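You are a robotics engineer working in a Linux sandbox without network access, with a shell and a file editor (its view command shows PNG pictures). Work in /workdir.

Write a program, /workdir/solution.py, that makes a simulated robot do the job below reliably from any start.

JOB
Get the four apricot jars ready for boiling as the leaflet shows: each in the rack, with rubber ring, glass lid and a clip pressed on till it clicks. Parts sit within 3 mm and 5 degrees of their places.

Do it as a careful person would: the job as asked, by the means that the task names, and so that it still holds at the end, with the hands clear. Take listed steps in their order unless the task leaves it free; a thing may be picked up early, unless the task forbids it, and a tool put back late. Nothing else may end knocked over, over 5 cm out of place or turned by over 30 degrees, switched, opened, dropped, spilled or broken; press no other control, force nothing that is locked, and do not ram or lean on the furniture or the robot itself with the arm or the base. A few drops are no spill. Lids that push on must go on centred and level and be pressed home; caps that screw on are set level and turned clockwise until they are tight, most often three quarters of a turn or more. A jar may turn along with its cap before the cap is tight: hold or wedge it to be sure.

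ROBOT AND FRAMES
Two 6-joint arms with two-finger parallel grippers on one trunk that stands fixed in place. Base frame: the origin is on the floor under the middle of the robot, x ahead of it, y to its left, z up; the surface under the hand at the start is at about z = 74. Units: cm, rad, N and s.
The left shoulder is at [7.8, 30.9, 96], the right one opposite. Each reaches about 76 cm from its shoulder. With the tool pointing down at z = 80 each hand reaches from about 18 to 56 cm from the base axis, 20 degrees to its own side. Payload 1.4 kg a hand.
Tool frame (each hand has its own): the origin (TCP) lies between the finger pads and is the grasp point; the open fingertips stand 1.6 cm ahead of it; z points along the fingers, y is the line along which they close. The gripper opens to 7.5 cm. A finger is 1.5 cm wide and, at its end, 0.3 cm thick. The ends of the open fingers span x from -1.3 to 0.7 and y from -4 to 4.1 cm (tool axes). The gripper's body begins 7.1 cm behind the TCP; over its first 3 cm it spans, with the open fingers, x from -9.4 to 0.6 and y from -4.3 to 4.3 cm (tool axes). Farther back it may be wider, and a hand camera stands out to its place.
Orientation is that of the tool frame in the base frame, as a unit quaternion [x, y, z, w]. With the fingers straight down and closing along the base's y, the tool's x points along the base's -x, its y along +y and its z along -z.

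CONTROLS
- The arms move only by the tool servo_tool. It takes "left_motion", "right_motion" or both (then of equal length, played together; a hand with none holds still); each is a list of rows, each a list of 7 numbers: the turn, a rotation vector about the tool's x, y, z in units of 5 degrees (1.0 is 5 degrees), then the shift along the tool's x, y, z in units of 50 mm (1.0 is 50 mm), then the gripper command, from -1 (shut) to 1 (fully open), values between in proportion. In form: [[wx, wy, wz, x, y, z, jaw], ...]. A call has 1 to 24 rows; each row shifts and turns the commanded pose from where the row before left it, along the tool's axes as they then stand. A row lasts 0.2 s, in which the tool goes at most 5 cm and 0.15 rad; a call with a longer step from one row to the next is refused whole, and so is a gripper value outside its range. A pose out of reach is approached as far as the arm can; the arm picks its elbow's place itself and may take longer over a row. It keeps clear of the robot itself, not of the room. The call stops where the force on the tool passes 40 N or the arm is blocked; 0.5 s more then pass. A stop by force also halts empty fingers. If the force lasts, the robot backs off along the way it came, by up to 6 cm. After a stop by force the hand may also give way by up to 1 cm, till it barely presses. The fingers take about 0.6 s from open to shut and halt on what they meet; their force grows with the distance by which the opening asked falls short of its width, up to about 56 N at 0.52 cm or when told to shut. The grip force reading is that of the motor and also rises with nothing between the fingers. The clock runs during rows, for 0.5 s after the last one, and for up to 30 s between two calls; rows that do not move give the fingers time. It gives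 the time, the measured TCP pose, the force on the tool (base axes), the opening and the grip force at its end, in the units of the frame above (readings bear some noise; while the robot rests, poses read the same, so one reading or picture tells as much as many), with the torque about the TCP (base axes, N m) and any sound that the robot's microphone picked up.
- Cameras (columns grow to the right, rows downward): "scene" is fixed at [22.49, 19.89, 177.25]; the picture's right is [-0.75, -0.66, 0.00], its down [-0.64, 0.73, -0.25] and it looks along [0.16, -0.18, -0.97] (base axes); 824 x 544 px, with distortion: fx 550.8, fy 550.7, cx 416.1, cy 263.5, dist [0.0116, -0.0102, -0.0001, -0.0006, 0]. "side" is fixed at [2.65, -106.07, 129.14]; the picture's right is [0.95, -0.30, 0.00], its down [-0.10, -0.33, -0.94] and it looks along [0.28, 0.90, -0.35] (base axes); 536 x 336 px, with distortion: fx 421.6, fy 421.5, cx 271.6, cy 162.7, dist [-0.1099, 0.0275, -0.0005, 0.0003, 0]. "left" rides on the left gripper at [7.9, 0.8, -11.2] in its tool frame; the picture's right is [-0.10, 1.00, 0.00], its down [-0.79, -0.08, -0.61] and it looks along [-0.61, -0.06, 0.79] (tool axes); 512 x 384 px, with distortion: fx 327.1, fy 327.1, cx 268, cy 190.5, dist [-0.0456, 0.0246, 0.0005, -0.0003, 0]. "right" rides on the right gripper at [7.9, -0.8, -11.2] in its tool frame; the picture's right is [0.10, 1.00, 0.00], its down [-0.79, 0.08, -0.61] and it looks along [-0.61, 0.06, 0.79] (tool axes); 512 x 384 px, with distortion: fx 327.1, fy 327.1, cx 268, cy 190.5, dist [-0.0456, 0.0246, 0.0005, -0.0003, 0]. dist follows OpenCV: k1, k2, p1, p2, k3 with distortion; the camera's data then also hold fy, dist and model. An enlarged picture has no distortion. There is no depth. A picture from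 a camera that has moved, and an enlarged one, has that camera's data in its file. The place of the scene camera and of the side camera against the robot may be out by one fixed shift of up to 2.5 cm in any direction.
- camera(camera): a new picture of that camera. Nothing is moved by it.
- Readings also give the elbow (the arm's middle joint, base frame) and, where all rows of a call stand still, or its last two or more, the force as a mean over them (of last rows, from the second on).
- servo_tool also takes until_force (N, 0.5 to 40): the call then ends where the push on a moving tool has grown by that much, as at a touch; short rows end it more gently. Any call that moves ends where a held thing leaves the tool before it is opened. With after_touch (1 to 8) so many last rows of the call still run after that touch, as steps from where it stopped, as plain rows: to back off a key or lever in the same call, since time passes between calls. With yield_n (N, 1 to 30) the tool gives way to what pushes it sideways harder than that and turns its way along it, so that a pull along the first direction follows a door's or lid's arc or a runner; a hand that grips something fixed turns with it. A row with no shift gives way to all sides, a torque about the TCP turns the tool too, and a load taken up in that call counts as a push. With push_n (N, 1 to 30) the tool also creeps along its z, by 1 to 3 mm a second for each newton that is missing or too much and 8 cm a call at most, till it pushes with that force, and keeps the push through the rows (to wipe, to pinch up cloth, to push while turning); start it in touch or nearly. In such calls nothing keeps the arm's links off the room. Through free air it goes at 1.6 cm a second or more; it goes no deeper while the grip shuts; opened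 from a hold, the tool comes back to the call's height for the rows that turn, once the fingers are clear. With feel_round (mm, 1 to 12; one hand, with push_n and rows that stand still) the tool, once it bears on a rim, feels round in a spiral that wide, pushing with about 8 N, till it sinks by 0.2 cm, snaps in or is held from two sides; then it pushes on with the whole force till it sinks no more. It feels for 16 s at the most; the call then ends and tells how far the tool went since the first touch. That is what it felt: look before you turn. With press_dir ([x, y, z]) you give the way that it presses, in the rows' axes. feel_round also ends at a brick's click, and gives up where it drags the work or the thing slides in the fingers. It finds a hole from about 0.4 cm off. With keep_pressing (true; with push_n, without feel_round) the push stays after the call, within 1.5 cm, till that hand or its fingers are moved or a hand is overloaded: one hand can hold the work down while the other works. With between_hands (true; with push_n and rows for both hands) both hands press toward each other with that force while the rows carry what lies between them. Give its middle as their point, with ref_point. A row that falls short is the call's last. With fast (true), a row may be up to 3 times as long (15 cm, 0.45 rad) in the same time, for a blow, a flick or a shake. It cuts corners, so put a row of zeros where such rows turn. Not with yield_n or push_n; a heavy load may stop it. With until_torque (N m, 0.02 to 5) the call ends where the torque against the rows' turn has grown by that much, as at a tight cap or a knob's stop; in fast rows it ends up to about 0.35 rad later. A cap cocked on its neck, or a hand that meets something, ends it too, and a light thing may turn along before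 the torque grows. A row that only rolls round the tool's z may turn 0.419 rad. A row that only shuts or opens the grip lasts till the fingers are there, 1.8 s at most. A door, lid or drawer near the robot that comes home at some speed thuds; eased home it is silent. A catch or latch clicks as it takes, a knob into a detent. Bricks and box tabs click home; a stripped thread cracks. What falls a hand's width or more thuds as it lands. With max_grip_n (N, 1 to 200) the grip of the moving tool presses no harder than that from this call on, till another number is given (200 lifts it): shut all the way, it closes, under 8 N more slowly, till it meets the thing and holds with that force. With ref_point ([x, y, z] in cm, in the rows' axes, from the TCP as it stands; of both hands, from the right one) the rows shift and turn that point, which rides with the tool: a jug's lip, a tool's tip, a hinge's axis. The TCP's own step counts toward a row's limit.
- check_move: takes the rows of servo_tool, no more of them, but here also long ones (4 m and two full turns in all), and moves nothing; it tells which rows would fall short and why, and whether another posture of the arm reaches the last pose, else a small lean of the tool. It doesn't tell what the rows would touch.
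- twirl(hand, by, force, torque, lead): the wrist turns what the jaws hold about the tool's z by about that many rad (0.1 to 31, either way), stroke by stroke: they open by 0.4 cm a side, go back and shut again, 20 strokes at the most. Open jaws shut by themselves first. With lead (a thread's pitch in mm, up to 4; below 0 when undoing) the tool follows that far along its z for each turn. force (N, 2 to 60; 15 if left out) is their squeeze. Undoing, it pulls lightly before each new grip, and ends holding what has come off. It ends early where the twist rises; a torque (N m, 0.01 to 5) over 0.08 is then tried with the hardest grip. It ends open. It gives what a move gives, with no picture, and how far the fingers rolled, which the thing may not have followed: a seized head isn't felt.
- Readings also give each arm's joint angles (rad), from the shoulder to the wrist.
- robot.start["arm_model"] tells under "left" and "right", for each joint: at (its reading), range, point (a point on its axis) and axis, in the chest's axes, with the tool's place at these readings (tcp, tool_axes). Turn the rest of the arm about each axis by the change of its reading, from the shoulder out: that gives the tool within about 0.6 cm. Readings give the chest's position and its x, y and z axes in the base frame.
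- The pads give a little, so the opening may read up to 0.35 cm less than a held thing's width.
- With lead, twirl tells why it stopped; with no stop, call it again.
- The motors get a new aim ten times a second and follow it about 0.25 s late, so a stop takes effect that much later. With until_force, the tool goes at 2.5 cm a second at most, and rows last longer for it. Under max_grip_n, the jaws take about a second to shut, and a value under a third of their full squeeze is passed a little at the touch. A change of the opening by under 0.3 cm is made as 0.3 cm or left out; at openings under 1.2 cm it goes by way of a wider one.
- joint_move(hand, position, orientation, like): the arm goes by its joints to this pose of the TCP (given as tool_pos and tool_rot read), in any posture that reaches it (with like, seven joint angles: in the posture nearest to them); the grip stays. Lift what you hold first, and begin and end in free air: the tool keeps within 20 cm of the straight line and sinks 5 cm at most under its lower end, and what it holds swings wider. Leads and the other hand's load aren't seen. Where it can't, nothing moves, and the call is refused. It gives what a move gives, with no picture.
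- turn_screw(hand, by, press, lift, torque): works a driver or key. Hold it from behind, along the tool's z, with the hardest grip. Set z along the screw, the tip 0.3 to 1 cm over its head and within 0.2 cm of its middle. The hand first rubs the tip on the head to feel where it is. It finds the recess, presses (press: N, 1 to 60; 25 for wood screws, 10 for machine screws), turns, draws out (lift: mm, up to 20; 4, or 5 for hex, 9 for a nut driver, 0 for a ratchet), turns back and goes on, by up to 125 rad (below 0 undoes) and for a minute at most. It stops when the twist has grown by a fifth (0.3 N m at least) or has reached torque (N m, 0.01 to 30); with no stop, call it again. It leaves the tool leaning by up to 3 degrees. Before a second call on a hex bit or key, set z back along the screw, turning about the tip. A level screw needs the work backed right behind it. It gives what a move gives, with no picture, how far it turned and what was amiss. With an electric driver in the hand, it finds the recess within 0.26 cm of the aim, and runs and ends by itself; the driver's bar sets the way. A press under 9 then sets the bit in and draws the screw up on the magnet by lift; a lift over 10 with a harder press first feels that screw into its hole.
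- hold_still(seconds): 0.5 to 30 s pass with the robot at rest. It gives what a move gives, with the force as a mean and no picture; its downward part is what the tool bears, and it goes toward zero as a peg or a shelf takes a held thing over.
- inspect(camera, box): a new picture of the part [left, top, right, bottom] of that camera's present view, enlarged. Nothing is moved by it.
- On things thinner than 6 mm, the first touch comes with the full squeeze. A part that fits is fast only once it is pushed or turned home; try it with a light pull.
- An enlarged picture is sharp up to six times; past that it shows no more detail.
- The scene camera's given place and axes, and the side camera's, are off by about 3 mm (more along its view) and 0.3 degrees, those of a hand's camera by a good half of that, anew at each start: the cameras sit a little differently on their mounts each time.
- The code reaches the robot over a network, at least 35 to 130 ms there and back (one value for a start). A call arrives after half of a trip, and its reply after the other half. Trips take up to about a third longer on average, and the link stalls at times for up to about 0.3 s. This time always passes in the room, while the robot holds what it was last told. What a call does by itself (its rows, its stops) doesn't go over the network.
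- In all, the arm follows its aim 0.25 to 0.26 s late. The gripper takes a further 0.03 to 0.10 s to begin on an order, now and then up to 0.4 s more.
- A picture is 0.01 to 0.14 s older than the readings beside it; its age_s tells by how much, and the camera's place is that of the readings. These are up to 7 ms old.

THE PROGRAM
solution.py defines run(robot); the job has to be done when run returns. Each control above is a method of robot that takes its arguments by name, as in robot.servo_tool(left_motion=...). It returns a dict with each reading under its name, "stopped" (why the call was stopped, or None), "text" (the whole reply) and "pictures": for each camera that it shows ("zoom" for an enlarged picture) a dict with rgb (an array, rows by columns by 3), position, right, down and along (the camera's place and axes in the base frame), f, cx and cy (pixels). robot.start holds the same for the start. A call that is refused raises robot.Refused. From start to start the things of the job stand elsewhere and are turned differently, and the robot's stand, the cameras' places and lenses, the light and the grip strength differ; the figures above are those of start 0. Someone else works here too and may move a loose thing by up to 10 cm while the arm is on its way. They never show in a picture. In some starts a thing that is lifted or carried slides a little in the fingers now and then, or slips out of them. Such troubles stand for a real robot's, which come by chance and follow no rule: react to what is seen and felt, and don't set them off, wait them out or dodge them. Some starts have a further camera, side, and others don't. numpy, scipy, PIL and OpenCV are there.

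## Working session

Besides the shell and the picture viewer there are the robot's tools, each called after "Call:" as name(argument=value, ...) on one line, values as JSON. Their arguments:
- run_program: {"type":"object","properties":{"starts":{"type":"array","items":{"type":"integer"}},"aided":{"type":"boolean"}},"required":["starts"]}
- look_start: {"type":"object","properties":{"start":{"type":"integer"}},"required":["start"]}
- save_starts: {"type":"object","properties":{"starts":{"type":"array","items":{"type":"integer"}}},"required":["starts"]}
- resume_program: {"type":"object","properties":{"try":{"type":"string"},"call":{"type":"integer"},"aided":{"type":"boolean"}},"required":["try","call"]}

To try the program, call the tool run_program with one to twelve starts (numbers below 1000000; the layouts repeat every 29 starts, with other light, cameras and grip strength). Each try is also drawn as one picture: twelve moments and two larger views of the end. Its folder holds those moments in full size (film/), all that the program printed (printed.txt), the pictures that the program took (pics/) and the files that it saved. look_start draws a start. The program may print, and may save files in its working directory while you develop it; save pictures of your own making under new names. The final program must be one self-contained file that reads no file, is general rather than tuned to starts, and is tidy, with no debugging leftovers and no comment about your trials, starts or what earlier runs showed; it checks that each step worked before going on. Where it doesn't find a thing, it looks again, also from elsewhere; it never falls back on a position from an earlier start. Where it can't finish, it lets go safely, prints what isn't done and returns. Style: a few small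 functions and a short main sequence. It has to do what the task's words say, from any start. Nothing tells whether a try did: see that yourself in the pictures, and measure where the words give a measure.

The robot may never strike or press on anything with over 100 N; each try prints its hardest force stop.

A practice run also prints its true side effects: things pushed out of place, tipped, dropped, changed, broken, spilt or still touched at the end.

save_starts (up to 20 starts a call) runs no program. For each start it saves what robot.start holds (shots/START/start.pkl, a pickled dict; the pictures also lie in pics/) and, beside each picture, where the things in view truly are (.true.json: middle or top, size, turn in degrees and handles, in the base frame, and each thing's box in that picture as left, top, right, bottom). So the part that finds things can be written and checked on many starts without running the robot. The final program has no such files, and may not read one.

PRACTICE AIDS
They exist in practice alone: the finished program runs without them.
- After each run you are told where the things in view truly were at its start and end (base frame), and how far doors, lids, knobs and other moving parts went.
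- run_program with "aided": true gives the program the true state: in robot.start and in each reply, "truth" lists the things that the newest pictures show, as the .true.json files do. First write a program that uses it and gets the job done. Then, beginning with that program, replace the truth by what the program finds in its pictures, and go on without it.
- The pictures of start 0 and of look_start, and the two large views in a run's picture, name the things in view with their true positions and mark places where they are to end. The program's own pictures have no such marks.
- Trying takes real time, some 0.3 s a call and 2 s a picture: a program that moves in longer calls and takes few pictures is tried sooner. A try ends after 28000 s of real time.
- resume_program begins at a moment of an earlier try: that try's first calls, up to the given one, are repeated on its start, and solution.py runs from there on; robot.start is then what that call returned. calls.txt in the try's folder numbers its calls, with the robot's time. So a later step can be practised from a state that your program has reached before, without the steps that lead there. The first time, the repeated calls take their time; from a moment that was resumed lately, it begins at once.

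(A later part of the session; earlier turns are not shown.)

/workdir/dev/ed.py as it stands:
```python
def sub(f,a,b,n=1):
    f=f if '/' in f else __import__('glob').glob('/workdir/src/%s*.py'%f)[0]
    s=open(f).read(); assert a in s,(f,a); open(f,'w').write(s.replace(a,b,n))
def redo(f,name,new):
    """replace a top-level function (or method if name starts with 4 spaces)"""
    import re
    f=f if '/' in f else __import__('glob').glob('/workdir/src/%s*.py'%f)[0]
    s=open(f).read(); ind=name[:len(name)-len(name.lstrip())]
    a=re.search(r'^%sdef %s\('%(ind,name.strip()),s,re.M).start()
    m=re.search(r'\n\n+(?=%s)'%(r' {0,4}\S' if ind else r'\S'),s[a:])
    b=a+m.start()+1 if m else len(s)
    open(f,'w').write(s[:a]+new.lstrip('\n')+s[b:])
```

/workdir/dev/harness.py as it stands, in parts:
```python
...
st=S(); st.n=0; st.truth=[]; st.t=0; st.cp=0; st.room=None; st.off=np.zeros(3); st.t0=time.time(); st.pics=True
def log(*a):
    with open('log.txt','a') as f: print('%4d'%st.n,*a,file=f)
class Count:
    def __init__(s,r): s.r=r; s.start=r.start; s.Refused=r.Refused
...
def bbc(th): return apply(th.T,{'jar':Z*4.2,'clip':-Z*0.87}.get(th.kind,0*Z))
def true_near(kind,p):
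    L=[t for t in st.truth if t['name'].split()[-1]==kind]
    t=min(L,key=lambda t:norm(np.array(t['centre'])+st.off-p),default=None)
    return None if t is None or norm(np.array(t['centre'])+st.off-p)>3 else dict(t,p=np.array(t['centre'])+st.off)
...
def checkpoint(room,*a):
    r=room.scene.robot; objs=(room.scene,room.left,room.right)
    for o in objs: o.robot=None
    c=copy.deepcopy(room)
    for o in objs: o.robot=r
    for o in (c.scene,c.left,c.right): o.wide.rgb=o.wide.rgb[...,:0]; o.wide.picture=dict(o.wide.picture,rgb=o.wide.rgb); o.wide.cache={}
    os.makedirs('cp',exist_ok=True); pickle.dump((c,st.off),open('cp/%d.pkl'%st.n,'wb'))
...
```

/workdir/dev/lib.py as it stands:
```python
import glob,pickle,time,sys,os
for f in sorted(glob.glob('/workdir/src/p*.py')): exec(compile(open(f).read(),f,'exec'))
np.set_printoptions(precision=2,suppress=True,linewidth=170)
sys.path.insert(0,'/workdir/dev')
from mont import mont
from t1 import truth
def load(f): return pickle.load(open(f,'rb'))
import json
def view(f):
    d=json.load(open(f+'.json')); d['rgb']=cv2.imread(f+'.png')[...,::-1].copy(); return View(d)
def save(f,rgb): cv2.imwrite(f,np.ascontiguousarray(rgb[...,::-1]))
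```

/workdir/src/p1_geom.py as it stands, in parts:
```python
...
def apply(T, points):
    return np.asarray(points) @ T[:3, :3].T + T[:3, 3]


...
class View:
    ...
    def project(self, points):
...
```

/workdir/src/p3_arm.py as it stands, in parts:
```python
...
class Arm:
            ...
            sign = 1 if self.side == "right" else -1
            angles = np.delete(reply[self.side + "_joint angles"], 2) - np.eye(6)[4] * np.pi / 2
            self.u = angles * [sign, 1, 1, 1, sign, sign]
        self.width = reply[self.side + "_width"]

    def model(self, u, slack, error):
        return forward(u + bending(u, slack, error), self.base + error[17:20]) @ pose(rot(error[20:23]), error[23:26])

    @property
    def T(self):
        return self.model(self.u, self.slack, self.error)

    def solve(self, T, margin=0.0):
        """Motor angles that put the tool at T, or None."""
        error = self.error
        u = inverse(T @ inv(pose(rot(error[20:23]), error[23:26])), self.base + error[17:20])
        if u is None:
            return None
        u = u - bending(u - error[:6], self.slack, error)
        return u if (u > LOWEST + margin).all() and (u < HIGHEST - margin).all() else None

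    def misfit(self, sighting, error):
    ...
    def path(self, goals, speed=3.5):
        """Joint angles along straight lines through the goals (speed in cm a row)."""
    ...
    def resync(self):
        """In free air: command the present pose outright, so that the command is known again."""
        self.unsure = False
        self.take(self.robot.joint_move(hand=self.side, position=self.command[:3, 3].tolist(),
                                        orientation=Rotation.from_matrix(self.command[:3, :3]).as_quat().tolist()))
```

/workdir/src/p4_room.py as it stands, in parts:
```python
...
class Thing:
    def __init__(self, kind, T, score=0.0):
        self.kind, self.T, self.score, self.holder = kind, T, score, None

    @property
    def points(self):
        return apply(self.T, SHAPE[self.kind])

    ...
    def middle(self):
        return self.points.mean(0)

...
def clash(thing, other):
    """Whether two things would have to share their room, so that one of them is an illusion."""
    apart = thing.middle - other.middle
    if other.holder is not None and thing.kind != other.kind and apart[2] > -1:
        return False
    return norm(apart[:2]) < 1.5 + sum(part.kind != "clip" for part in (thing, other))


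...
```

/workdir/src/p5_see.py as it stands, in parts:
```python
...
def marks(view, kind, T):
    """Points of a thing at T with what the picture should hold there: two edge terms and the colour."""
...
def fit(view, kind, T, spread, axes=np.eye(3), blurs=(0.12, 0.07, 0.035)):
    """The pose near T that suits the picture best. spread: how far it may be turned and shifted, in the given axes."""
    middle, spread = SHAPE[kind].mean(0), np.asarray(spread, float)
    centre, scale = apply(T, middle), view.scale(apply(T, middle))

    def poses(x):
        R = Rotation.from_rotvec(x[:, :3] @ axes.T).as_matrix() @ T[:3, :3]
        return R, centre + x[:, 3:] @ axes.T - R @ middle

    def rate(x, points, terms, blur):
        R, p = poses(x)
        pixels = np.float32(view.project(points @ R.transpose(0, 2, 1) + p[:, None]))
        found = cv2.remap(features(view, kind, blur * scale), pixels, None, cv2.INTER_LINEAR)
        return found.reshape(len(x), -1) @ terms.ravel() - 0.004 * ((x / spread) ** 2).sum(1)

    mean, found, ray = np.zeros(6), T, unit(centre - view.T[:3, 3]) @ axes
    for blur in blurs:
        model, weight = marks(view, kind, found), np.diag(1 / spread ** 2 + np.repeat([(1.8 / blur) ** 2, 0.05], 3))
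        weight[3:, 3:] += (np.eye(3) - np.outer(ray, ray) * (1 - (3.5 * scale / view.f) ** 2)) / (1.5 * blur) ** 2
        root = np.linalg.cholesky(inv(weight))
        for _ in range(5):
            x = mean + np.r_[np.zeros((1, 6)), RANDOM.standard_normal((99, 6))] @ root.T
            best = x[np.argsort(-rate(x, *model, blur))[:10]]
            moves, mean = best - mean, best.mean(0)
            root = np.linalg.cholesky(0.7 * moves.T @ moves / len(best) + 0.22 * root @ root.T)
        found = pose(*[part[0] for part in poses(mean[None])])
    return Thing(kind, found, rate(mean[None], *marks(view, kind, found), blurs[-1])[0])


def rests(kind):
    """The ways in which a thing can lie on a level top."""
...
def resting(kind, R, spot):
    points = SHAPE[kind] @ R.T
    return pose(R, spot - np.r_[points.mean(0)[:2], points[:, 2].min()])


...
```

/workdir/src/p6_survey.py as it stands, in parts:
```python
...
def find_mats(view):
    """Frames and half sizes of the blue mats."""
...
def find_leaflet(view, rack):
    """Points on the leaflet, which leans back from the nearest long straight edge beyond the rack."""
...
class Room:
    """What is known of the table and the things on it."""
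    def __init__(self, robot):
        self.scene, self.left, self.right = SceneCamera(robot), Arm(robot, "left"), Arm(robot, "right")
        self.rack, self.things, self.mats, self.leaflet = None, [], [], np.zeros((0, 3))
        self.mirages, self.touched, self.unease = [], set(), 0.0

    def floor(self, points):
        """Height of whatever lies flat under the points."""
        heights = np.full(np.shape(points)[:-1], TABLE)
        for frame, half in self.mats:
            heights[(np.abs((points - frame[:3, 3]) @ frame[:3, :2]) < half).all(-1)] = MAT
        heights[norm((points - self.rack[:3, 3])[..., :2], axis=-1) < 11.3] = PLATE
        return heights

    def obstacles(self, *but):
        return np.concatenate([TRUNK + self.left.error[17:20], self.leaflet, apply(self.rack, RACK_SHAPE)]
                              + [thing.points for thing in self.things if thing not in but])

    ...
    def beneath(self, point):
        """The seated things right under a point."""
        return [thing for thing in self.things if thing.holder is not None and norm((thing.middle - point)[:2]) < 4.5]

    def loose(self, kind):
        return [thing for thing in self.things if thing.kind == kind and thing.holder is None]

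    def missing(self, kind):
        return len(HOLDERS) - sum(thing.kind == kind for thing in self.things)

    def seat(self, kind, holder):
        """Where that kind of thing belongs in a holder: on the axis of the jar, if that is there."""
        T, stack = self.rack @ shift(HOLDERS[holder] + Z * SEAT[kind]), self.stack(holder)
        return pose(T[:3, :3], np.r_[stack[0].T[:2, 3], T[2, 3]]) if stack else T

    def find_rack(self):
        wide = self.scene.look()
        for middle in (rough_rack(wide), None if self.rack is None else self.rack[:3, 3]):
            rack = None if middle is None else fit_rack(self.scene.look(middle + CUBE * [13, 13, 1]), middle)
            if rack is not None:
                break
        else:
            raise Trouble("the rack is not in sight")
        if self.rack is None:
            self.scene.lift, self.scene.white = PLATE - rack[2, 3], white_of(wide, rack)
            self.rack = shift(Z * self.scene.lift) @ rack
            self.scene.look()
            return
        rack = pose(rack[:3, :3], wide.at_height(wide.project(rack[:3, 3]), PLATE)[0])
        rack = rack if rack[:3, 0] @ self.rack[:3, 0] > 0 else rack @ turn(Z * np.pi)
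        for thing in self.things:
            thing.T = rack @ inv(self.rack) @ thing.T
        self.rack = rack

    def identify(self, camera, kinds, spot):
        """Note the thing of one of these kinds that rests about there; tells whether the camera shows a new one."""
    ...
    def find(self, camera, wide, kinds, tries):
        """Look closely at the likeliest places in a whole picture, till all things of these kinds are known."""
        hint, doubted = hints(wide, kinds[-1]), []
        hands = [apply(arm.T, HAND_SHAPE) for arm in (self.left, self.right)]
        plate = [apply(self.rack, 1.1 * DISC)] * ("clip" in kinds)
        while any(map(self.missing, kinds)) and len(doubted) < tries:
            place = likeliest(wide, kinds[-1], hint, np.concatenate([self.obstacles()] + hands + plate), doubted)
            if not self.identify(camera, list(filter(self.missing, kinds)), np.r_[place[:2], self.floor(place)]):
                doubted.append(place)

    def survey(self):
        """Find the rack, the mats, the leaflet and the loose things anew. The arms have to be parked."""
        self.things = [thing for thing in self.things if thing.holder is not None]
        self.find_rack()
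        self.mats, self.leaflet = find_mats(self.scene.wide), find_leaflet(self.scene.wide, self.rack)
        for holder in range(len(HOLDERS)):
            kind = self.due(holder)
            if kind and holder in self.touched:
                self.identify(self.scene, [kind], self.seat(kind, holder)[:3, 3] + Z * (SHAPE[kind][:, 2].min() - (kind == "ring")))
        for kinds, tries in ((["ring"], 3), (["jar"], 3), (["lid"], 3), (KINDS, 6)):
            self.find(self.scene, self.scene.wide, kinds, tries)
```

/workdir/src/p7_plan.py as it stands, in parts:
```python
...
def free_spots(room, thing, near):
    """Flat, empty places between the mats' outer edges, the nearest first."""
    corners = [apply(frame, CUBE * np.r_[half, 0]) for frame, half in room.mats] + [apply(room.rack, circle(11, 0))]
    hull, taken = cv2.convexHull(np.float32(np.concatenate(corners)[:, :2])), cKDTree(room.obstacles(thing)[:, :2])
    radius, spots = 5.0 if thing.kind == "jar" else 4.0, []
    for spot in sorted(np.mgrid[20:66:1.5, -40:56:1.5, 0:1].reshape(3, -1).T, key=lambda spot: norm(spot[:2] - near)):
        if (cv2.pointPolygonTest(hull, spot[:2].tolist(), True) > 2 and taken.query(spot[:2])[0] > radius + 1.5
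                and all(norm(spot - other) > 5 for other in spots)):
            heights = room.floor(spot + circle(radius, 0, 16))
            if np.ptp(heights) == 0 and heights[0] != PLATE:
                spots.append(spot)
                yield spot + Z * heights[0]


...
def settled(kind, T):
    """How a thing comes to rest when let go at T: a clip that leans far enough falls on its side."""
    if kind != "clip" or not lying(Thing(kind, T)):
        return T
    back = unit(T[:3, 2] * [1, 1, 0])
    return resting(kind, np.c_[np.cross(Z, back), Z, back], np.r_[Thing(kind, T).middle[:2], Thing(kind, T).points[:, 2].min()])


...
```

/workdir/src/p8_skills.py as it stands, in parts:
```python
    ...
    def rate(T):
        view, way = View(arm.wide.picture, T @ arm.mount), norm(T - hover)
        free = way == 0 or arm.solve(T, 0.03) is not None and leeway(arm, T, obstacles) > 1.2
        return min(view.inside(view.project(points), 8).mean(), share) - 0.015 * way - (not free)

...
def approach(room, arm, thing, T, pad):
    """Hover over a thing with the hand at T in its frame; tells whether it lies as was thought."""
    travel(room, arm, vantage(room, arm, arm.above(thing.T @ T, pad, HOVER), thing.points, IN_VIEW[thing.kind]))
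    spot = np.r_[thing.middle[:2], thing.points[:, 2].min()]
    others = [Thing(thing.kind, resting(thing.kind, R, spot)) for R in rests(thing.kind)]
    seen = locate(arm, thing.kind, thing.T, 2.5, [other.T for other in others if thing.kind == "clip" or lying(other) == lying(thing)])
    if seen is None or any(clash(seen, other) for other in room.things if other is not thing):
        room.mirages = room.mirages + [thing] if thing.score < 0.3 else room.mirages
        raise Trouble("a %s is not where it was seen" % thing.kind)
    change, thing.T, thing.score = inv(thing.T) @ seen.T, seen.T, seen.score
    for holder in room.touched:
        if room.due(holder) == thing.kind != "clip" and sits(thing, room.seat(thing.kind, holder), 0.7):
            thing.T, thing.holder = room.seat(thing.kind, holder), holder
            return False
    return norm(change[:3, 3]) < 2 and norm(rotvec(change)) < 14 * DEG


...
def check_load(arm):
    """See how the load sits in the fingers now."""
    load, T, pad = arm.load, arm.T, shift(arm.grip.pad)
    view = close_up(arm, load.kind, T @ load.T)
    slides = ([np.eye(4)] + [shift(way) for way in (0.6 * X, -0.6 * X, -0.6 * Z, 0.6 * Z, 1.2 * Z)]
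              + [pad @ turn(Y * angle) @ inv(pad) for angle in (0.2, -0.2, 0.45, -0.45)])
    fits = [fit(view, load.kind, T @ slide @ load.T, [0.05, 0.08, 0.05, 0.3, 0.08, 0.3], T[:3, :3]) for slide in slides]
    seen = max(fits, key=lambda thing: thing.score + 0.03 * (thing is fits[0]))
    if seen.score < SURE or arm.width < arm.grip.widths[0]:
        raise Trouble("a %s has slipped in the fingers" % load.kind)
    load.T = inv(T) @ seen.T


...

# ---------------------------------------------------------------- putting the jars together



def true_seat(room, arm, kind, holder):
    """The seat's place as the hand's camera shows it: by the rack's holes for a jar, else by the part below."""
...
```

```bash
cd /workdir/dev; cat > /tmp/e.py <<'E'
from ed import *
sub('p4','''    def __init__(self, kind, T, score=0.0):
        self.kind, self.T, self.score, self.holder = kind, T, score, None
''','''    def __init__(self, kind, T, score=0.0, colour=1.0):
        self.kind, self.T, self.score, self.colour, self.holder = kind, T, score, colour, None
''')
sub('p4','''    @property
    def tilt(self):''','''    @property
    def foot(self):
        return np.r_[self.middle[:2], self.points[:, 2].min()]

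    @property
    def tilt(self):''')
sub('p4','''thing.kind != other.kind and apart[2] > -1:
        return False''','''thing.kind != other.kind and apart[2] > -1 and thing.colour > 0.06:
        return False''')
sub('p5','''    return Thing(kind, found, rate(mean[None], *marks(view, kind, found), blurs[-1])[0])
''','''    points, terms = marks(view, kind, found)
    painted = np.float32(view.project(apply(found, points[terms[:, 2] > 0])))
    colour = cv2.remap(view.cache[kind], painted[None], None, cv2.INTER_LINEAR).mean() if kind in PAINT else 1.0
    return Thing(kind, found, rate(mean[None], points, terms, blurs[-1])[0], colour)
''')
sub('p6','''self.rack, self.things, self.mats, self.leaflet = None, [], [], np.zeros((0, 3))''','''self.rack, self.things, self.mats, self.pegs, self.leaflet = None, [], [], [], np.zeros((0, 3))''')
sub('p6','''        plate = [apply(self.rack, 1.1 * DISC)] * ("clip" in kinds)
''','''        busy = [apply(self.rack, 1.1 * DISC)] + self.pegs if "clip" in kinds else []
''')
sub('p6','''[self.obstacles()] + hands + plate)''','''[self.obstacles()] + hands + busy)''')
redo('p6','    survey','''
    def survey(self):
        """Find the rack, the mats, the leaflet and the loose things anew. The arms have to be parked."""
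        former = [thing for thing in self.things if thing.holder is None and not self.beneath(thing.middle)]
        self.things = [thing for thing in self.things if thing.holder is not None]
        self.find_rack()
        self.mats, self.leaflet = find_mats(self.scene.wide), find_leaflet(self.scene.wide, self.rack)
        for holder in self.touched:
            kind = self.due(holder)
            self.identify(self.scene, [kind], Thing(kind, self.seat(kind, holder)).foot - Z * (kind == "ring"))
        for thing in former:
            if self.missing(thing.kind):
                self.identify(self.scene, [thing.kind], np.r_[thing.middle[:2], self.floor(thing.middle)])
        for kinds, tries in ((["ring"], 3), (["jar"], 3), (["lid"], 3), (KINDS, 6)):
            self.find(self.scene, self.scene.wide, kinds, tries)
            self.pegs = self.pegs or [ring.points for ring in self.loose("ring")]
''')
sub('p8','''    spot = np.r_[thing.middle[:2], thing.points[:, 2].min()]
    others = [Thing(thing.kind, resting(thing.kind, R, spot)) for R in rests(thing.kind)]''','''    others = [Thing(thing.kind, resting(thing.kind, R, thing.foot)) for R in rests(thing.kind)]''')
sub('p8','''            thing.T, thing.holder = room.seat(thing.kind, holder), holder
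            return False''','''            room.settle(thing, holder)
            return False''')
sub('p8','''    for holder in room.touched:
        if room.due''','''    for holder in list(room.touched):
        if room.due''')
sub('p8','''    thing.T, thing.holder = room.seat(thing.kind, holder), holder

''','''    room.settle(thing, holder)

''')
sub('p6','''    def find_rack(self):''','''    def settle(self, thing, holder):
        """Note that a thing sits in its seat."""
        thing.T, thing.holder = self.seat(thing.kind, holder), holder
        self.touched.discard(holder)

    def find_rack(self):''')
sub('p7','''np.r_[Thing(kind, T).middle[:2], Thing(kind, T).points[:, 2].min()])''','''Thing(kind, T).foot)''')
sub('p7','''cKDTree(room.obstacles(thing)[:, :2])''','''cKDTree(np.concatenate([room.obstacles(thing)] + room.pegs)[:, :2])''')
sub('p8','''if seen.score < SURE or arm.width''','''if seen.score < 0.17 or seen.colour < 0.06 or arm.width''')
sub('p8','''together



def''','''together

def''')
E
python /tmp/e.py
cat >> harness.py <<'E'
def survey_only(robot):
    robot=Count(robot); st.most=99
    room=Room(robot)
    for arm in (room.left,room.right): arm.resync(); arm.go(PARK[arm.side])
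    room.survey()
    for t in room.things:
        tr=true_near(t.kind,bbc(t)); log(t.kind,t.middle.round(1),'s%.2f c%.2f tilt %.0f'%(t.score,t.colour,t.tilt/DEG),*(('err',(bbc(t)-tr['p']).round(1),tr['tilt']) if tr else ('NOTRUTH',)))
    st.n=0; checkpoint(room)
E
cat ../solution.py; cat > ../solution.py <<'E'
import sys
sys.path.insert(0, '/workdir/dev')
import harness
def run(robot):
    harness.survey_only(robot)
E
```

```text
import os; os.environ['OMP_NUM_THREADS']='1'; os.environ['OPENBLAS_NUM_THREADS']='1'
import sys; sys.path.insert(0,'/workdir/dev')
import harness
def run(robot): harness.run(robot,most=2)Traceback (most recent call last):
  File "/tmp/e.py", line 1, in <module>
    from ed import *
ModuleNotFoundError: No module named 'ed'
```

Call:
run_program(starts=[29,30,31,32,33,34,35,36,37,38], aided=true)

```text
start 29: the program crashed; ended at 20 s after 23 calls; force stops 0; side effects: none; picture: runs/031_start29/film.png
truly, at the start (base frame, cm): boiling rack middle [45.1, 9.7, 76.4], turned -94.0 degrees; apricot jar middle [28.8, 28.7, 79.0], turned -90.0 degrees; rubber ring middle [28.7, 38.5, 75.9], turned -90.0 degrees; glass lid middle [25.5, -6.9, 75.1], turned -57.0 degrees; apricot jar middle [36.6, 28.7, 79.0], turned -90.0 degrees; rubber ring middle [36.5, 38.5, 75.9], turned -90.0 degrees; glass lid middle [36.6, -10.5, 75.4], turned -90.0 degrees; apricot jar middle [44.6, 30.6, 79.0], turned 167.0 degrees; rubber ring middle [44.3, 38.5, 75.9], turned -90.0 degrees; glass lid middle [44.4, -10.5, 75.4], turned -90.0 degrees; apricot jar middle [60.2, 29.8, 76.8], turned -85.0 degrees; rubber ring middle [52.1, 38.5, 75.9], turned -90.0 degrees; glass lid middle [66.7, -13.1, 74.6], turned -11.0 degrees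; spring clip middle [49.9, -28.2, 75.4], turned 46.0 degrees; spring clip middle [37.4, -24.8, 75.6], turned 56.0 degrees; spring clip middle [29.2, -21.0, 75.6], turned -46.0 degrees
truly, at the end (base frame, cm): boiling rack middle [45.1, 9.7, 76.4], turned -94.0 degrees; apricot jar middle [28.8, 28.7, 79.0], turned -90.0 degrees; rubber ring middle [28.7, 38.5, 75.9], turned -90.0 degrees; glass lid middle [25.5, -6.9, 75.1], turned -57.0 degrees; apricot jar middle [36.6, 28.7, 79.0], turned -90.0 degrees; rubber ring middle [36.5, 38.5, 75.9], turned -90.0 degrees; glass lid middle [36.6, -10.5, 75.4], turned -90.0 degrees; apricot jar middle [44.6, 30.6, 79.0], turned 167.0 degrees; rubber ring middle [44.3, 38.5, 75.9], turned -90.0 degrees; glass lid middle [44.4, -10.5, 75.4], turned -90.0 degrees; apricot jar middle [60.2, 29.8, 76.8], turned -85.0 degrees; rubber ring middle [52.1, 38.5, 75.9], turned -90.0 degrees; glass lid middle [66.7, -13.1, 74.6], turned -11.0 degrees; spring clip middle [49.9, -28.2, 75.4], turned 46.0 degrees; spring clip middle [37.4, -24.8, 75.6], turned 56.0 degrees; spring clip middle [29.2, -21.0, 75.6], turned -46.0 degrees
Traceback (most recent call last):
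  File "solution.py", line 5, in run
    harness.survey_only(robot)
    ~~~~~~~~~~~~~~~~~~~^^^^^^^
  File "/workdir/dev/harness.py", line 123, in survey_only
    tr=true_near(t.kind,bbc(t)); log(t.kind,t.middle.round(1),'s%.2f c%.2f tilt %.0f'%(t.score,t.colour,t.tilt/DEG),*(('err',(bbc(t)-tr['p']).round(1),tr['tilt']) if tr else ('NOTRUTH',)))
                                                                                               ^^^^^^^^
AttributeError: 'Thing' object has no attribute 'colour'

start 30: the program crashed; ended at 21 s after 23 calls; force stops 0; side effects: none; picture: runs/031_start30/film.png
truly, at the start (base frame, cm): boiling rack middle [48.2, 18.2, 76.4], turned -88.0 degrees; apricot jar middle [28.0, 39.1, 78.7], turned 109.0 degrees; rubber ring middle [33.8, 48.5, 75.9], turned -90.0 degrees; glass lid middle [31.2, 4.0, 75.1], turned 92.0 degrees; apricot jar middle [41.6, 38.7, 79.0], turned -90.0 degrees; rubber ring middle [41.6, 48.5, 75.9], turned -90.0 degrees; glass lid middle [41.5, -0.6, 75.4], turned -90.0 degrees; apricot jar middle [49.4, 38.7, 79.0], turned -90.0 degrees; rubber ring middle [49.4, 48.5, 75.9], turned -90.0 degrees; glass lid middle [49.3, -0.6, 75.4], turned -90.0 degrees; apricot jar middle [57.2, 38.7, 79.0], turned -90.0 degrees; rubber ring middle [57.2, 48.5, 75.9], turned -90.0 degrees; glass lid middle [58.6, -0.8, 75.4], turned -84.0 degrees; spring clip middle [38.7, -9.9, 75.6], turned -18.0 degrees; spring clip middle [40.9, -16.5, 75.3], turned 19.0 degrees; spring clip middle [63.0, -12.0, 75.3], turned 167.0 degrees
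truly, at the end (base frame, cm): boiling rack middle [48.2, 18.2, 76.4], turned -88.0 degrees; apricot jar middle [28.0, 39.1, 78.7], turned 109.0 degrees; rubber ring middle [33.8, 48.5, 75.9], turned -90.0 degrees; glass lid middle [31.2, 4.0, 75.1], turned 92.0 degrees; apricot jar middle [41.6, 38.7, 79.0], turned -90.0 degrees; rubber ring middle [41.6, 48.5, 75.9], turned -90.0 degrees; glass lid middle [41.5, -0.6, 75.4], turned -90.0 degrees; apricot jar middle [49.4, 38.7, 79.0], turned -90.0 degrees; rubber ring middle [49.4, 48.5, 75.9], turned -90.0 degrees; glass lid middle [49.3, -0.6, 75.4], turned -90.0 degrees; apricot jar middle [57.2, 38.7, 79.0], turned -90.0 degrees; rubber ring middle [57.2, 48.5, 75.9], turned -90.0 degrees; glass lid middle [58.6, -0.8, 75.4], turned -84.0 degrees; spring clip middle [38.7, -9.9, 75.6], turned -18.0 degrees; spring clip middle [40.9, -16.5, 75.3], turned 19.0 degrees; spring clip middle [63.0, -12.0, 75.3], turned 167.0 degrees
Traceback (most recent call last):
  File "solution.py", line 5, in run
    harness.survey_only(robot)
    ~~~~~~~~~~~~~~~~~~~^^^^^^^
  File "/workdir/dev/harness.py", line 123, in survey_only
    tr=true_near(t.kind,bbc(t)); log(t.kind,t.middle.round(1),'s%.2f c%.2f tilt %.0f'%(t.score,t.colour,t.tilt/DEG),*(('err',(bbc(t)-tr['p']).round(1),tr['tilt']) if tr else ('NOTRUTH',)))
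                                                                                               ^^^^^^^^
AttributeError: 'Thing' object has no attribute 'colour'

start 31: the program crashed; ended at 19 s after 23 calls; force stops 0; side effects: none; picture: runs/031_start31/film.png
truly, at the start (base frame, cm): boiling rack middle [44.4, 8.3, 76.4], turned -89.0 degrees; apricot jar middle [28.4, 30.4, 79.0], turned -171.0 degrees; rubber ring middle [29.0, 38.3, 75.9], turned -90.0 degrees; glass lid middle [26.0, -14.1, 75.4], turned -160.0 degrees; apricot jar middle [36.8, 28.5, 79.0], turned -90.0 degrees; rubber ring middle [36.8, 38.3, 75.9], turned -90.0 degrees; glass lid middle [37.2, -11.6, 75.4], turned -88.0 degrees; apricot jar middle [44.6, 28.6, 79.0], turned -90.0 degrees; rubber ring middle [44.6, 38.4, 75.9], turned -90.0 degrees; glass lid middle [45.0, -11.3, 75.4], turned -88.0 degrees; apricot jar middle [58.7, 30.1, 78.6], turned 9.0 degrees; rubber ring middle [52.4, 38.4, 75.9], turned -90.0 degrees; glass lid middle [55.1, -12.7, 75.4], turned -170.0 degrees; spring clip middle [30.9, -27.8, 75.4], turned 69.0 degrees; spring clip middle [37.6, -21.9, 76.4], turned -88.0 degrees; spring clip middle [48.1, -27.5, 75.3], turned 164.0 degrees
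truly, at the end (base frame, cm): boiling rack middle [44.4, 8.3, 76.4], turned -89.0 degrees; apricot jar middle [28.4, 30.4, 79.0], turned -171.0 degrees; rubber ring middle [29.0, 38.3, 75.9], turned -90.0 degrees; glass lid middle [26.0, -14.1, 75.4], turned -160.0 degrees; apricot jar middle [36.8, 28.5, 79.0], turned -90.0 degrees; rubber ring middle [36.8, 38.3, 75.9], turned -90.0 degrees; glass lid middle [37.2, -11.6, 75.4], turned -88.0 degrees; apricot jar middle [44.6, 28.6, 79.0], turned -90.0 degrees; rubber ring middle [44.6, 38.4, 75.9], turned -90.0 degrees; glass lid middle [45.0, -11.3, 75.4], turned -88.0 degrees; apricot jar middle [58.7, 30.1, 78.6], turned 9.0 degrees; rubber ring middle [52.4, 38.4, 75.9], turned -90.0 degrees; glass lid middle [55.1, -12.7, 75.4], turned -170.0 degrees; spring clip middle [30.9, -27.8, 75.4], turned 69.0 degrees; spring clip middle [37.6, -21.9, 76.4], turned -88.0 degrees; spring clip middle [48.1, -27.5, 75.3], turned 164.0 degrees
Traceback (most recent call last):
  File "solution.py", line 5, in run
    harness.survey_only(robot)
    ~~~~~~~~~~~~~~~~~~~^^^^^^^
  File "/workdir/dev/harness.py", line 123, in survey_only
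    tr=true_near(t.kind,bbc(t)); log(t.kind,t.middle.round(1),'s%.2f c%.2f tilt %.0f'%(t.score,t.colour,t.tilt/DEG),*(('err',(bbc(t)-tr['p']).round(1),tr['tilt']) if tr else ('NOTRUTH',)))
                                                                                               ^^^^^^^^
AttributeError: 'Thing' object has no attribute 'colour'

start 32: the program crashed; ended at 20 s after 23 calls; force stops 0; side effects: none; picture: runs/031_start32/film.png
truly, at the start (base frame, cm): boiling rack middle [54.9, 2.4, 76.4], turned -90.0 degrees; apricot jar middle [38.8, 23.7, 79.0], turned -90.0 degrees; rubber ring middle [38.8, 33.5, 75.9], turned -90.0 degrees; glass lid middle [35.4, -13.3, 75.2], turned 155.0 degrees; apricot jar middle [46.6, 23.7, 79.0], turned -90.0 degrees; rubber ring middle [46.6, 33.5, 75.9], turned -90.0 degrees; glass lid middle [45.3, -19.4, 75.4], turned -2.0 degrees; apricot jar middle [54.4, 23.7, 79.0], turned -90.0 degrees; rubber ring middle [54.4, 33.5, 75.9], turned -90.0 degrees; glass lid middle [54.8, -15.9, 75.4], turned -90.0 degrees; apricot jar middle [62.2, 23.7, 79.0], turned -90.0 degrees; rubber ring middle [62.2, 33.5, 75.9], turned -90.0 degrees; glass lid middle [75.4, -22.1, 74.6], turned 175.0 degrees; spring clip middle [48.3, -32.9, 75.2], turned 10.0 degrees; spring clip middle [56.4, -25.3, 75.6], turned -28.0 degrees; spring clip middle [37.2, -35.8, 74.8], turned 8.0 degrees
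truly, at the end (base frame, cm): boiling rack middle [54.9, 2.4, 76.4], turned -90.0 degrees; apricot jar middle [38.8, 23.7, 79.0], turned -90.0 degrees; rubber ring middle [38.8, 33.5, 75.9], turned -90.0 degrees; glass lid middle [35.4, -13.3, 75.2], turned 155.0 degrees; apricot jar middle [46.6, 23.7, 79.0], turned -90.0 degrees; rubber ring middle [46.6, 33.5, 75.9], turned -90.0 degrees; glass lid middle [45.3, -19.4, 75.4], turned -2.0 degrees; apricot jar middle [54.4, 23.7, 79.0], turned -90.0 degrees; rubber ring middle [54.4, 33.5, 75.9], turned -90.0 degrees; glass lid middle [54.8, -15.9, 75.4], turned -90.0 degrees; apricot jar middle [62.2, 23.7, 79.0], turned -90.0 degrees; rubber ring middle [62.2, 33.5, 75.9], turned -90.0 degrees; glass lid middle [75.4, -22.1, 74.6], turned 175.0 degrees; spring clip middle [48.3, -32.9, 75.2], turned 10.0 degrees; spring clip middle [56.4, -25.3, 75.6], turned -28.0 degrees; spring clip middle [37.2, -35.8, 74.8], turned 8.0 degrees
Traceback (most recent call last):
  File "solution.py", line 5, in run
    harness.survey_only(robot)
    ~~~~~~~~~~~~~~~~~~~^^^^^^^
  File "/workdir/dev/harness.py", line 123, in survey_only
    tr=true_near(t.kind,bbc(t)); log(t.kind,t.middle.round(1),'s%.2f c%.2f tilt %.0f'%(t.score,t.colour,t.tilt/DEG),*(('err',(bbc(t)-tr['p']).round(1),tr['tilt']) if tr else ('NOTRUTH',)))
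                                                                                               ^^^^^^^^
AttributeError: 'Thing' object has no attribute 'colour'

start 33: the program crashed; ended at 19 s after 23 calls; force stops 0; side effects: none; picture: runs/031_start33/film.png
truly, at the start (base frame, cm): boiling rack middle [45.3, 19.2, 76.4], turned -10.0 degrees; apricot jar middle [28.8, 38.7, 79.0], turned -90.0 degrees; rubber ring middle [28.8, 48.5, 75.9], turned -90.0 degrees; glass lid middle [28.8, -0.5, 75.4], turned -90.0 degrees; apricot jar middle [36.6, 38.7, 79.0], turned -90.0 degrees; rubber ring middle [36.6, 48.5, 75.9], turned -90.0 degrees; glass lid middle [36.6, -0.5, 75.4], turned -90.0 degrees; apricot jar middle [44.4, 38.7, 79.0], turned -90.0 degrees; rubber ring middle [44.4, 48.5, 75.9], turned -90.0 degrees; glass lid middle [44.4, -0.5, 75.4], turned -90.0 degrees; apricot jar middle [60.7, 51.0, 78.2], turned 177.0 degrees; rubber ring middle [52.2, 48.5, 75.9], turned -90.0 degrees; glass lid middle [59.4, -0.7, 74.6], turned -19.0 degrees; spring clip middle [25.6, -9.6, 75.6], turned 52.0 degrees; spring clip middle [48.5, -10.8, 75.6], turned -58.0 degrees; spring clip middle [49.1, -18.4, 75.3], turned 35.0 degrees
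truly, at the end (base frame, cm): boiling rack middle [45.3, 19.2, 76.4], turned -10.0 degrees; apricot jar middle [28.8, 38.7, 79.0], turned -90.0 degrees; rubber ring middle [28.8, 48.5, 75.9], turned -90.0 degrees; glass lid middle [28.8, -0.5, 75.4], turned -90.0 degrees; apricot jar middle [36.6, 38.7, 79.0], turned -90.0 degrees; rubber ring middle [36.6, 48.5, 75.9], turned -90.0 degrees; glass lid middle [36.6, -0.5, 75.4], turned -90.0 degrees; apricot jar middle [44.4, 38.7, 79.0], turned -90.0 degrees; rubber ring middle [44.4, 48.5, 75.9], turned -90.0 degrees; glass lid middle [44.4, -0.5, 75.4], turned -90.0 degrees; apricot jar middle [60.7, 51.0, 78.2], turned 177.0 degrees; rubber ring middle [52.2, 48.5, 75.9], turned -90.0 degrees; glass lid middle [59.4, -0.7, 74.6], turned -19.0 degrees; spring clip middle [25.6, -9.6, 75.6], turned 52.0 degrees; spring clip middle [48.5, -10.8, 75.6], turned -58.0 degrees; spring clip middle [49.1, -18.4, 75.3], turned 35.0 degrees
Traceback (most recent call last):
  File "solution.py", line 5, in run
    harness.survey_only(robot)
    ~~~~~~~~~~~~~~~~~~~^^^^^^^
  File "/workdir/dev/harness.py", line 123, in survey_only
    tr=true_near(t.kind,bbc(t)); log(t.kind,t.middle.round(1),'s%.2f c%.2f tilt %.0f'%(t.score,t.colour,t.tilt/DEG),*(('err',(bbc(t)-tr['p']).round(1),tr['tilt']) if tr else ('NOTRUTH',)))
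                                                                                               ^^^^^^^^
AttributeError: 'Thing' object has no attribute 'colour'

start 34: the program crashed; ended at 19 s after 23 calls; force stops 0; side effects: none; picture: runs/031_start34/film.png
truly, at the start (base frame, cm): boiling rack middle [45.6, 9.0, 76.4], turned -14.0 degrees; apricot jar middle [33.8, 28.7, 79.0], turned -90.0 degrees; rubber ring middle [33.8, 38.5, 75.9], turned -90.0 degrees; glass lid middle [30.2, -12.9, 75.4], turned -131.0 degrees; apricot jar middle [41.6, 28.7, 79.0], turned -90.0 degrees; rubber ring middle [41.6, 38.5, 75.9], turned -90.0 degrees; glass lid middle [41.6, -10.5, 75.4], turned -90.0 degrees; apricot jar middle [49.4, 28.7, 79.0], turned -90.0 degrees; rubber ring middle [49.4, 38.5, 75.9], turned -90.0 degrees; glass lid middle [49.4, -10.5, 75.4], turned -90.0 degrees; apricot jar middle [58.3, 30.9, 79.0], turned 99.0 degrees; rubber ring middle [57.2, 38.5, 75.9], turned -90.0 degrees; glass lid middle [68.3, -18.2, 74.6], turned -49.0 degrees; spring clip middle [32.1, -22.8, 75.6], turned 1.0 degrees; spring clip middle [40.0, -23.8, 75.6], turned -173.0 degrees; spring clip middle [35.8, -31.2, 74.8], turned 88.0 degrees
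truly, at the end (base frame, cm): boiling rack middle [45.6, 9.0, 76.4], turned -14.0 degrees; apricot jar middle [33.8, 28.7, 79.0], turned -90.0 degrees; rubber ring middle [33.8, 38.5, 75.9], turned -90.0 degrees; glass lid middle [30.2, -12.9, 75.4], turned -131.0 degrees; apricot jar middle [41.6, 28.7, 79.0], turned -90.0 degrees; rubber ring middle [41.6, 38.5, 75.9], turned -90.0 degrees; glass lid middle [41.6, -10.5, 75.4], turned -90.0 degrees; apricot jar middle [49.4, 28.7, 79.0], turned -90.0 degrees; rubber ring middle [49.4, 38.5, 75.9], turned -90.0 degrees; glass lid middle [49.4, -10.5, 75.4], turned -90.0 degrees; apricot jar middle [58.3, 30.9, 79.0], turned 99.0 degrees; rubber ring middle [57.2, 38.5, 75.9], turned -90.0 degrees; glass lid middle [68.3, -18.2, 74.6], turned -49.0 degrees; spring clip middle [32.1, -22.8, 75.6], turned 1.0 degrees; spring clip middle [40.0, -23.8, 75.6], turned -173.0 degrees; spring clip middle [35.8, -31.2, 74.8], turned 88.0 degrees
Traceback (most recent call last):
  File "solution.py", line 5, in run
    harness.survey_only(robot)
    ~~~~~~~~~~~~~~~~~~~^^^^^^^
  File "/workdir/dev/harness.py", line 123, in survey_only
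    tr=true_near(t.kind,bbc(t)); log(t.kind,t.middle.round(1),'s%.2f c%.2f tilt %.0f'%(t.score,t.colour,t.tilt/DEG),*(('err',(bbc(t)-tr['p']).round(1),tr['tilt']) if tr else ('NOTRUTH',)))
                                                                                               ^^^^^^^^
AttributeError: 'Thing' object has no attribute 'colour'

start 35: the program crashed; ended at 19 s after 23 calls; force stops 0; side effects: none; picture: runs/031_start35/film.png
truly, at the start (base frame, cm): boiling rack middle [45.5, 13.8, 76.4], turned -84.0 degrees; apricot jar middle [27.4, 35.7, 79.0], turned -94.0 degrees; rubber ring middle [28.1, 45.5, 75.9], turned -94.0 degrees; glass lid middle [26.9, -3.3, 75.4], turned 149.0 degrees; apricot jar middle [35.2, 35.2, 79.0], turned -94.0 degrees; rubber ring middle [35.9, 45.0, 75.9], turned -94.0 degrees; glass lid middle [36.6, -5.5, 75.4], turned -90.0 degrees; apricot jar middle [43.0, 34.6, 79.0], turned -94.0 degrees; rubber ring middle [43.6, 44.4, 75.9], turned -94.0 degrees; glass lid middle [46.1, -5.8, 75.4], turned 164.0 degrees; apricot jar middle [60.6, 45.5, 78.2], turned 91.0 degrees; rubber ring middle [51.4, 43.9, 75.9], turned -94.0 degrees; glass lid middle [61.2, -11.4, 74.6], turned -12.0 degrees; spring clip middle [26.3, -15.3, 75.6], turned 44.0 degrees; spring clip middle [37.2, -21.8, 75.5], turned -16.0 degrees; spring clip middle [36.3, -13.7, 75.6], turned -142.0 degrees
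truly, at the end (base frame, cm): boiling rack middle [45.5, 13.8, 76.4], turned -84.0 degrees; apricot jar middle [27.4, 35.7, 79.0], turned -94.0 degrees; rubber ring middle [28.1, 45.5, 75.9], turned -94.0 degrees; glass lid middle [26.9, -3.3, 75.4], turned 149.0 degrees; apricot jar middle [35.2, 35.2, 79.0], turned -94.0 degrees; rubber ring middle [35.9, 45.0, 75.9], turned -94.0 degrees; glass lid middle [36.6, -5.5, 75.4], turned -90.0 degrees; apricot jar middle [43.0, 34.6, 79.0], turned -94.0 degrees; rubber ring middle [43.6, 44.4, 75.9], turned -94.0 degrees; glass lid middle [46.1, -5.8, 75.4], turned 164.0 degrees; apricot jar middle [60.6, 45.5, 78.2], turned 91.0 degrees; rubber ring middle [51.4, 43.9, 75.9], turned -94.0 degrees; glass lid middle [61.2, -11.4, 74.6], turned -12.0 degrees; spring clip middle [26.3, -15.3, 75.6], turned 44.0 degrees; spring clip middle [37.2, -21.8, 75.5], turned -16.0 degrees; spring clip middle [36.3, -13.7, 75.6], turned -142.0 degrees
Traceback (most recent call last):
  File "solution.py", line 5, in run
    harness.survey_only(robot)
    ~~~~~~~~~~~~~~~~~~~^^^^^^^
  File "/workdir/dev/harness.py", line 123, in survey_only
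    tr=true_near(t.kind,bbc(t)); log(t.kind,t.middle.round(1),'s%.2f c%.2f tilt %.0f'%(t.score,t.colour,t.tilt/DEG),*(('err',(bbc(t)-tr['p']).round(1),tr['tilt']) if tr else ('NOTRUTH',)))
                                                                                               ^^^^^^^^
AttributeError: 'Thing' object has no attribute 'colour'

start 36: the program crashed; ended at 22 s after 26 calls; force stops 0; side effects: none; picture: runs/031_start36/film.png
truly, at the start (base frame, cm): boiling rack middle [51.4, 17.1, 76.4], turned -90.0 degrees; apricot jar middle [33.8, 38.7, 79.0], turned -90.0 degrees; rubber ring middle [33.8, 48.5, 75.9], turned -90.0 degrees; glass lid middle [33.8, -0.5, 75.4], turned -90.0 degrees; apricot jar middle [41.6, 38.7, 79.0], turned -90.0 degrees; rubber ring middle [41.6, 48.5, 75.9], turned -90.0 degrees; glass lid middle [41.6, -0.5, 75.4], turned -90.0 degrees; apricot jar middle [49.4, 38.7, 79.0], turned -90.0 degrees; rubber ring middle [49.4, 48.5, 75.9], turned -90.0 degrees; glass lid middle [49.4, -0.5, 75.4], turned -90.0 degrees; apricot jar middle [62.7, 40.1, 78.7], turned -15.0 degrees; rubber ring middle [57.2, 48.5, 75.9], turned -90.0 degrees; glass lid middle [58.3, -4.4, 75.4], turned 5.0 degrees; spring clip middle [40.2, -27.8, 74.8], turned -8.0 degrees; spring clip middle [48.5, -9.1, 75.6], turned -2.0 degrees; spring clip middle [35.6, -20.3, 74.8], turned -70.0 degrees
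truly, at the end (base frame, cm): boiling rack middle [51.4, 17.1, 76.4], turned -90.0 degrees; apricot jar middle [33.8, 38.7, 79.0], turned -90.0 degrees; rubber ring middle [33.8, 48.5, 75.9], turned -90.0 degrees; glass lid middle [33.8, -0.5, 75.4], turned -90.0 degrees; apricot jar middle [41.6, 38.7, 79.0], turned -90.0 degrees; rubber ring middle [41.6, 48.5, 75.9], turned -90.0 degrees; glass lid middle [41.6, -0.5, 75.4], turned -90.0 degrees; apricot jar middle [49.4, 38.7, 79.0], turned -90.0 degrees; rubber ring middle [49.4, 48.5, 75.9], turned -90.0 degrees; glass lid middle [49.4, -0.5, 75.4], turned -90.0 degrees; apricot jar middle [62.7, 40.1, 78.7], turned -15.0 degrees; rubber ring middle [57.2, 48.5, 75.9], turned -90.0 degrees; glass lid middle [58.3, -4.4, 75.4], turned 5.0 degrees; spring clip middle [40.2, -27.8, 74.8], turned -8.0 degrees; spring clip middle [48.5, -9.1, 75.6], turned -2.0 degrees; spring clip middle [35.6, -20.3, 74.8], turned -70.0 degrees
Traceback (most recent call last):
  File "solution.py", line 5, in run
    harness.survey_only(robot)
    ~~~~~~~~~~~~~~~~~~~^^^^^^^
  File "/workdir/dev/harness.py", line 123, in survey_only
    tr=true_near(t.kind,bbc(t)); log(t.kind,t.middle.round(1),'s%.2f c%.2f tilt %.0f'%(t.score,t.colour,t.tilt/DEG),*(('err',(bbc(t)-tr['p']).round(1),tr['tilt']) if tr else ('NOTRUTH',)))
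                                                                                               ^^^^^^^^
AttributeError: 'Thing' object has no attribute 'colour'

start 37: the program crashed; ended at 20 s after 23 calls; force stops 0; side effects: none; picture: runs/031_start37/film.png
truly, at the start (base frame, cm): boiling rack middle [51.8, 12.5, 76.4], turned -90.0 degrees; apricot jar middle [32.8, 34.9, 79.0], turned -94.0 degrees; rubber ring middle [33.5, 44.6, 75.9], turned -94.0 degrees; glass lid middle [30.8, -2.7, 75.3], turned -156.0 degrees; apricot jar middle [40.6, 34.3, 79.0], turned -94.0 degrees; rubber ring middle [41.3, 44.1, 75.9], turned -94.0 degrees; glass lid middle [40.4, -6.3, 75.4], turned -89.0 degrees; apricot jar middle [48.4, 33.8, 79.0], turned -94.0 degrees; rubber ring middle [49.1, 43.5, 75.9], turned -94.0 degrees; glass lid middle [48.2, -6.2, 75.4], turned -89.0 degrees; apricot jar middle [65.9, 40.2, 78.2], turned 178.0 degrees; rubber ring middle [56.9, 43.0, 75.9], turned -94.0 degrees; glass lid middle [66.6, -12.1, 74.6], turned 104.0 degrees; spring clip middle [36.8, -13.7, 75.6], turned 121.0 degrees; spring clip middle [40.8, -21.9, 75.5], turned -118.0 degrees; spring clip middle [44.4, -14.1, 75.6], turned 150.0 degrees
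truly, at the end (base frame, cm): boiling rack middle [51.8, 12.5, 76.4], turned -90.0 degrees; apricot jar middle [32.8, 34.9, 79.0], turned -94.0 degrees; rubber ring middle [33.5, 44.6, 75.9], turned -94.0 degrees; glass lid middle [30.8, -2.7, 75.3], turned -156.0 degrees; apricot jar middle [40.6, 34.3, 79.0], turned -94.0 degrees; rubber ring middle [41.3, 44.1, 75.9], turned -94.0 degrees; glass lid middle [40.4, -6.3, 75.4], turned -89.0 degrees; apricot jar middle [48.4, 33.8, 79.0], turned -94.0 degrees; rubber ring middle [49.1, 43.5, 75.9], turned -94.0 degrees; glass lid middle [48.2, -6.2, 75.4], turned -89.0 degrees; apricot jar middle [65.9, 40.2, 78.2], turned 178.0 degrees; rubber ring middle [56.9, 43.0, 75.9], turned -94.0 degrees; glass lid middle [66.6, -12.1, 74.6], turned 104.0 degrees; spring clip middle [36.8, -13.7, 75.6], turned 121.0 degrees; spring clip middle [40.8, -21.9, 75.5], turned -118.0 degrees; spring clip middle [44.4, -14.1, 75.6], turned 150.0 degrees
Traceback (most recent call last):
  File "solution.py", line 5, in run
    harness.survey_only(robot)
    ~~~~~~~~~~~~~~~~~~~^^^^^^^
  File "/workdir/dev/harness.py", line 123, in survey_only
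    tr=true_near(t.kind,bbc(t)); log(t.kind,t.middle.round(1),'s%.2f c%.2f tilt %.0f'%(t.score,t.colour,t.tilt/DEG),*(('err',(bbc(t)-tr['p']).round(1),tr['tilt']) if tr else ('NOTRUTH',)))
                                                                                               ^^^^^^^^
AttributeError: 'Thing' object has no attribute 'colour'

start 38: the program crashed; ended at 21 s after 23 calls; force stops 0; side effects: none; picture: runs/031_start38/film.png
truly, at the start (base frame, cm): boiling rack middle [56.6, 10.4, 76.4], turned -87.0 degrees; apricot jar middle [38.8, 28.7, 79.0], turned -90.0 degrees; rubber ring middle [38.8, 38.5, 75.9], turned -90.0 degrees; glass lid middle [34.4, -7.6, 75.1], turned -92.0 degrees; apricot jar middle [46.6, 28.7, 79.0], turned -90.0 degrees; rubber ring middle [46.6, 38.5, 75.9], turned -90.0 degrees; glass lid middle [43.1, -8.1, 75.4], turned 114.0 degrees; apricot jar middle [54.4, 28.7, 79.0], turned -90.0 degrees; rubber ring middle [54.4, 38.5, 75.9], turned -90.0 degrees; glass lid middle [54.4, -10.5, 75.4], turned -90.0 degrees; apricot jar middle [71.3, 39.1, 78.2], turned -145.0 degrees; rubber ring middle [62.2, 38.5, 75.9], turned -90.0 degrees; glass lid middle [64.3, -9.2, 75.4], turned -33.0 degrees; spring clip middle [40.0, -16.9, 75.6], turned -10.0 degrees; spring clip middle [51.7, -26.7, 75.4], turned 150.0 degrees; spring clip middle [38.8, -30.8, 74.8], turned -61.0 degrees
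truly, at the end (base frame, cm): boiling rack middle [56.6, 10.4, 76.4], turned -87.0 degrees; apricot jar middle [38.8, 28.7, 79.0], turned -90.0 degrees; rubber ring middle [38.8, 38.5, 75.9], turned -90.0 degrees; glass lid middle [34.4, -7.6, 75.1], turned -92.0 degrees; apricot jar middle [46.6, 28.7, 79.0], turned -90.0 degrees; rubber ring middle [46.6, 38.5, 75.9], turned -90.0 degrees; glass lid middle [43.1, -8.1, 75.4], turned 114.0 degrees; apricot jar middle [54.4, 28.7, 79.0], turned -90.0 degrees; rubber ring middle [54.4, 38.5, 75.9], turned -90.0 degrees; glass lid middle [54.4, -10.5, 75.4], turned -90.0 degrees; apricot jar middle [71.3, 39.1, 78.2], turned -145.0 degrees; rubber ring middle [62.2, 38.5, 75.9], turned -90.0 degrees; glass lid middle [64.3, -9.2, 75.4], turned -33.0 degrees; spring clip middle [40.0, -16.9, 75.6], turned -10.0 degrees; spring clip middle [51.7, -26.7, 75.4], turned 150.0 degrees; spring clip middle [38.8, -30.8, 74.8], turned -61.0 degrees
Traceback (most recent call last):
  File "solution.py", line 5, in run
    harness.survey_only(robot)
    ~~~~~~~~~~~~~~~~~~~^^^^^^^
  File "/workdir/dev/harness.py", line 123, in survey_only
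    tr=true_near(t.kind,bbc(t)); log(t.kind,t.middle.round(1),'s%.2f c%.2f tilt %.0f'%(t.score,t.colour,t.tilt/DEG),*(('err',(bbc(t)-tr['p']).round(1),tr['tilt']) if tr else ('NOTRUTH',)))
                                                                                               ^^^^^^^^
AttributeError: 'Thing' object has no attribute 'colour'
```

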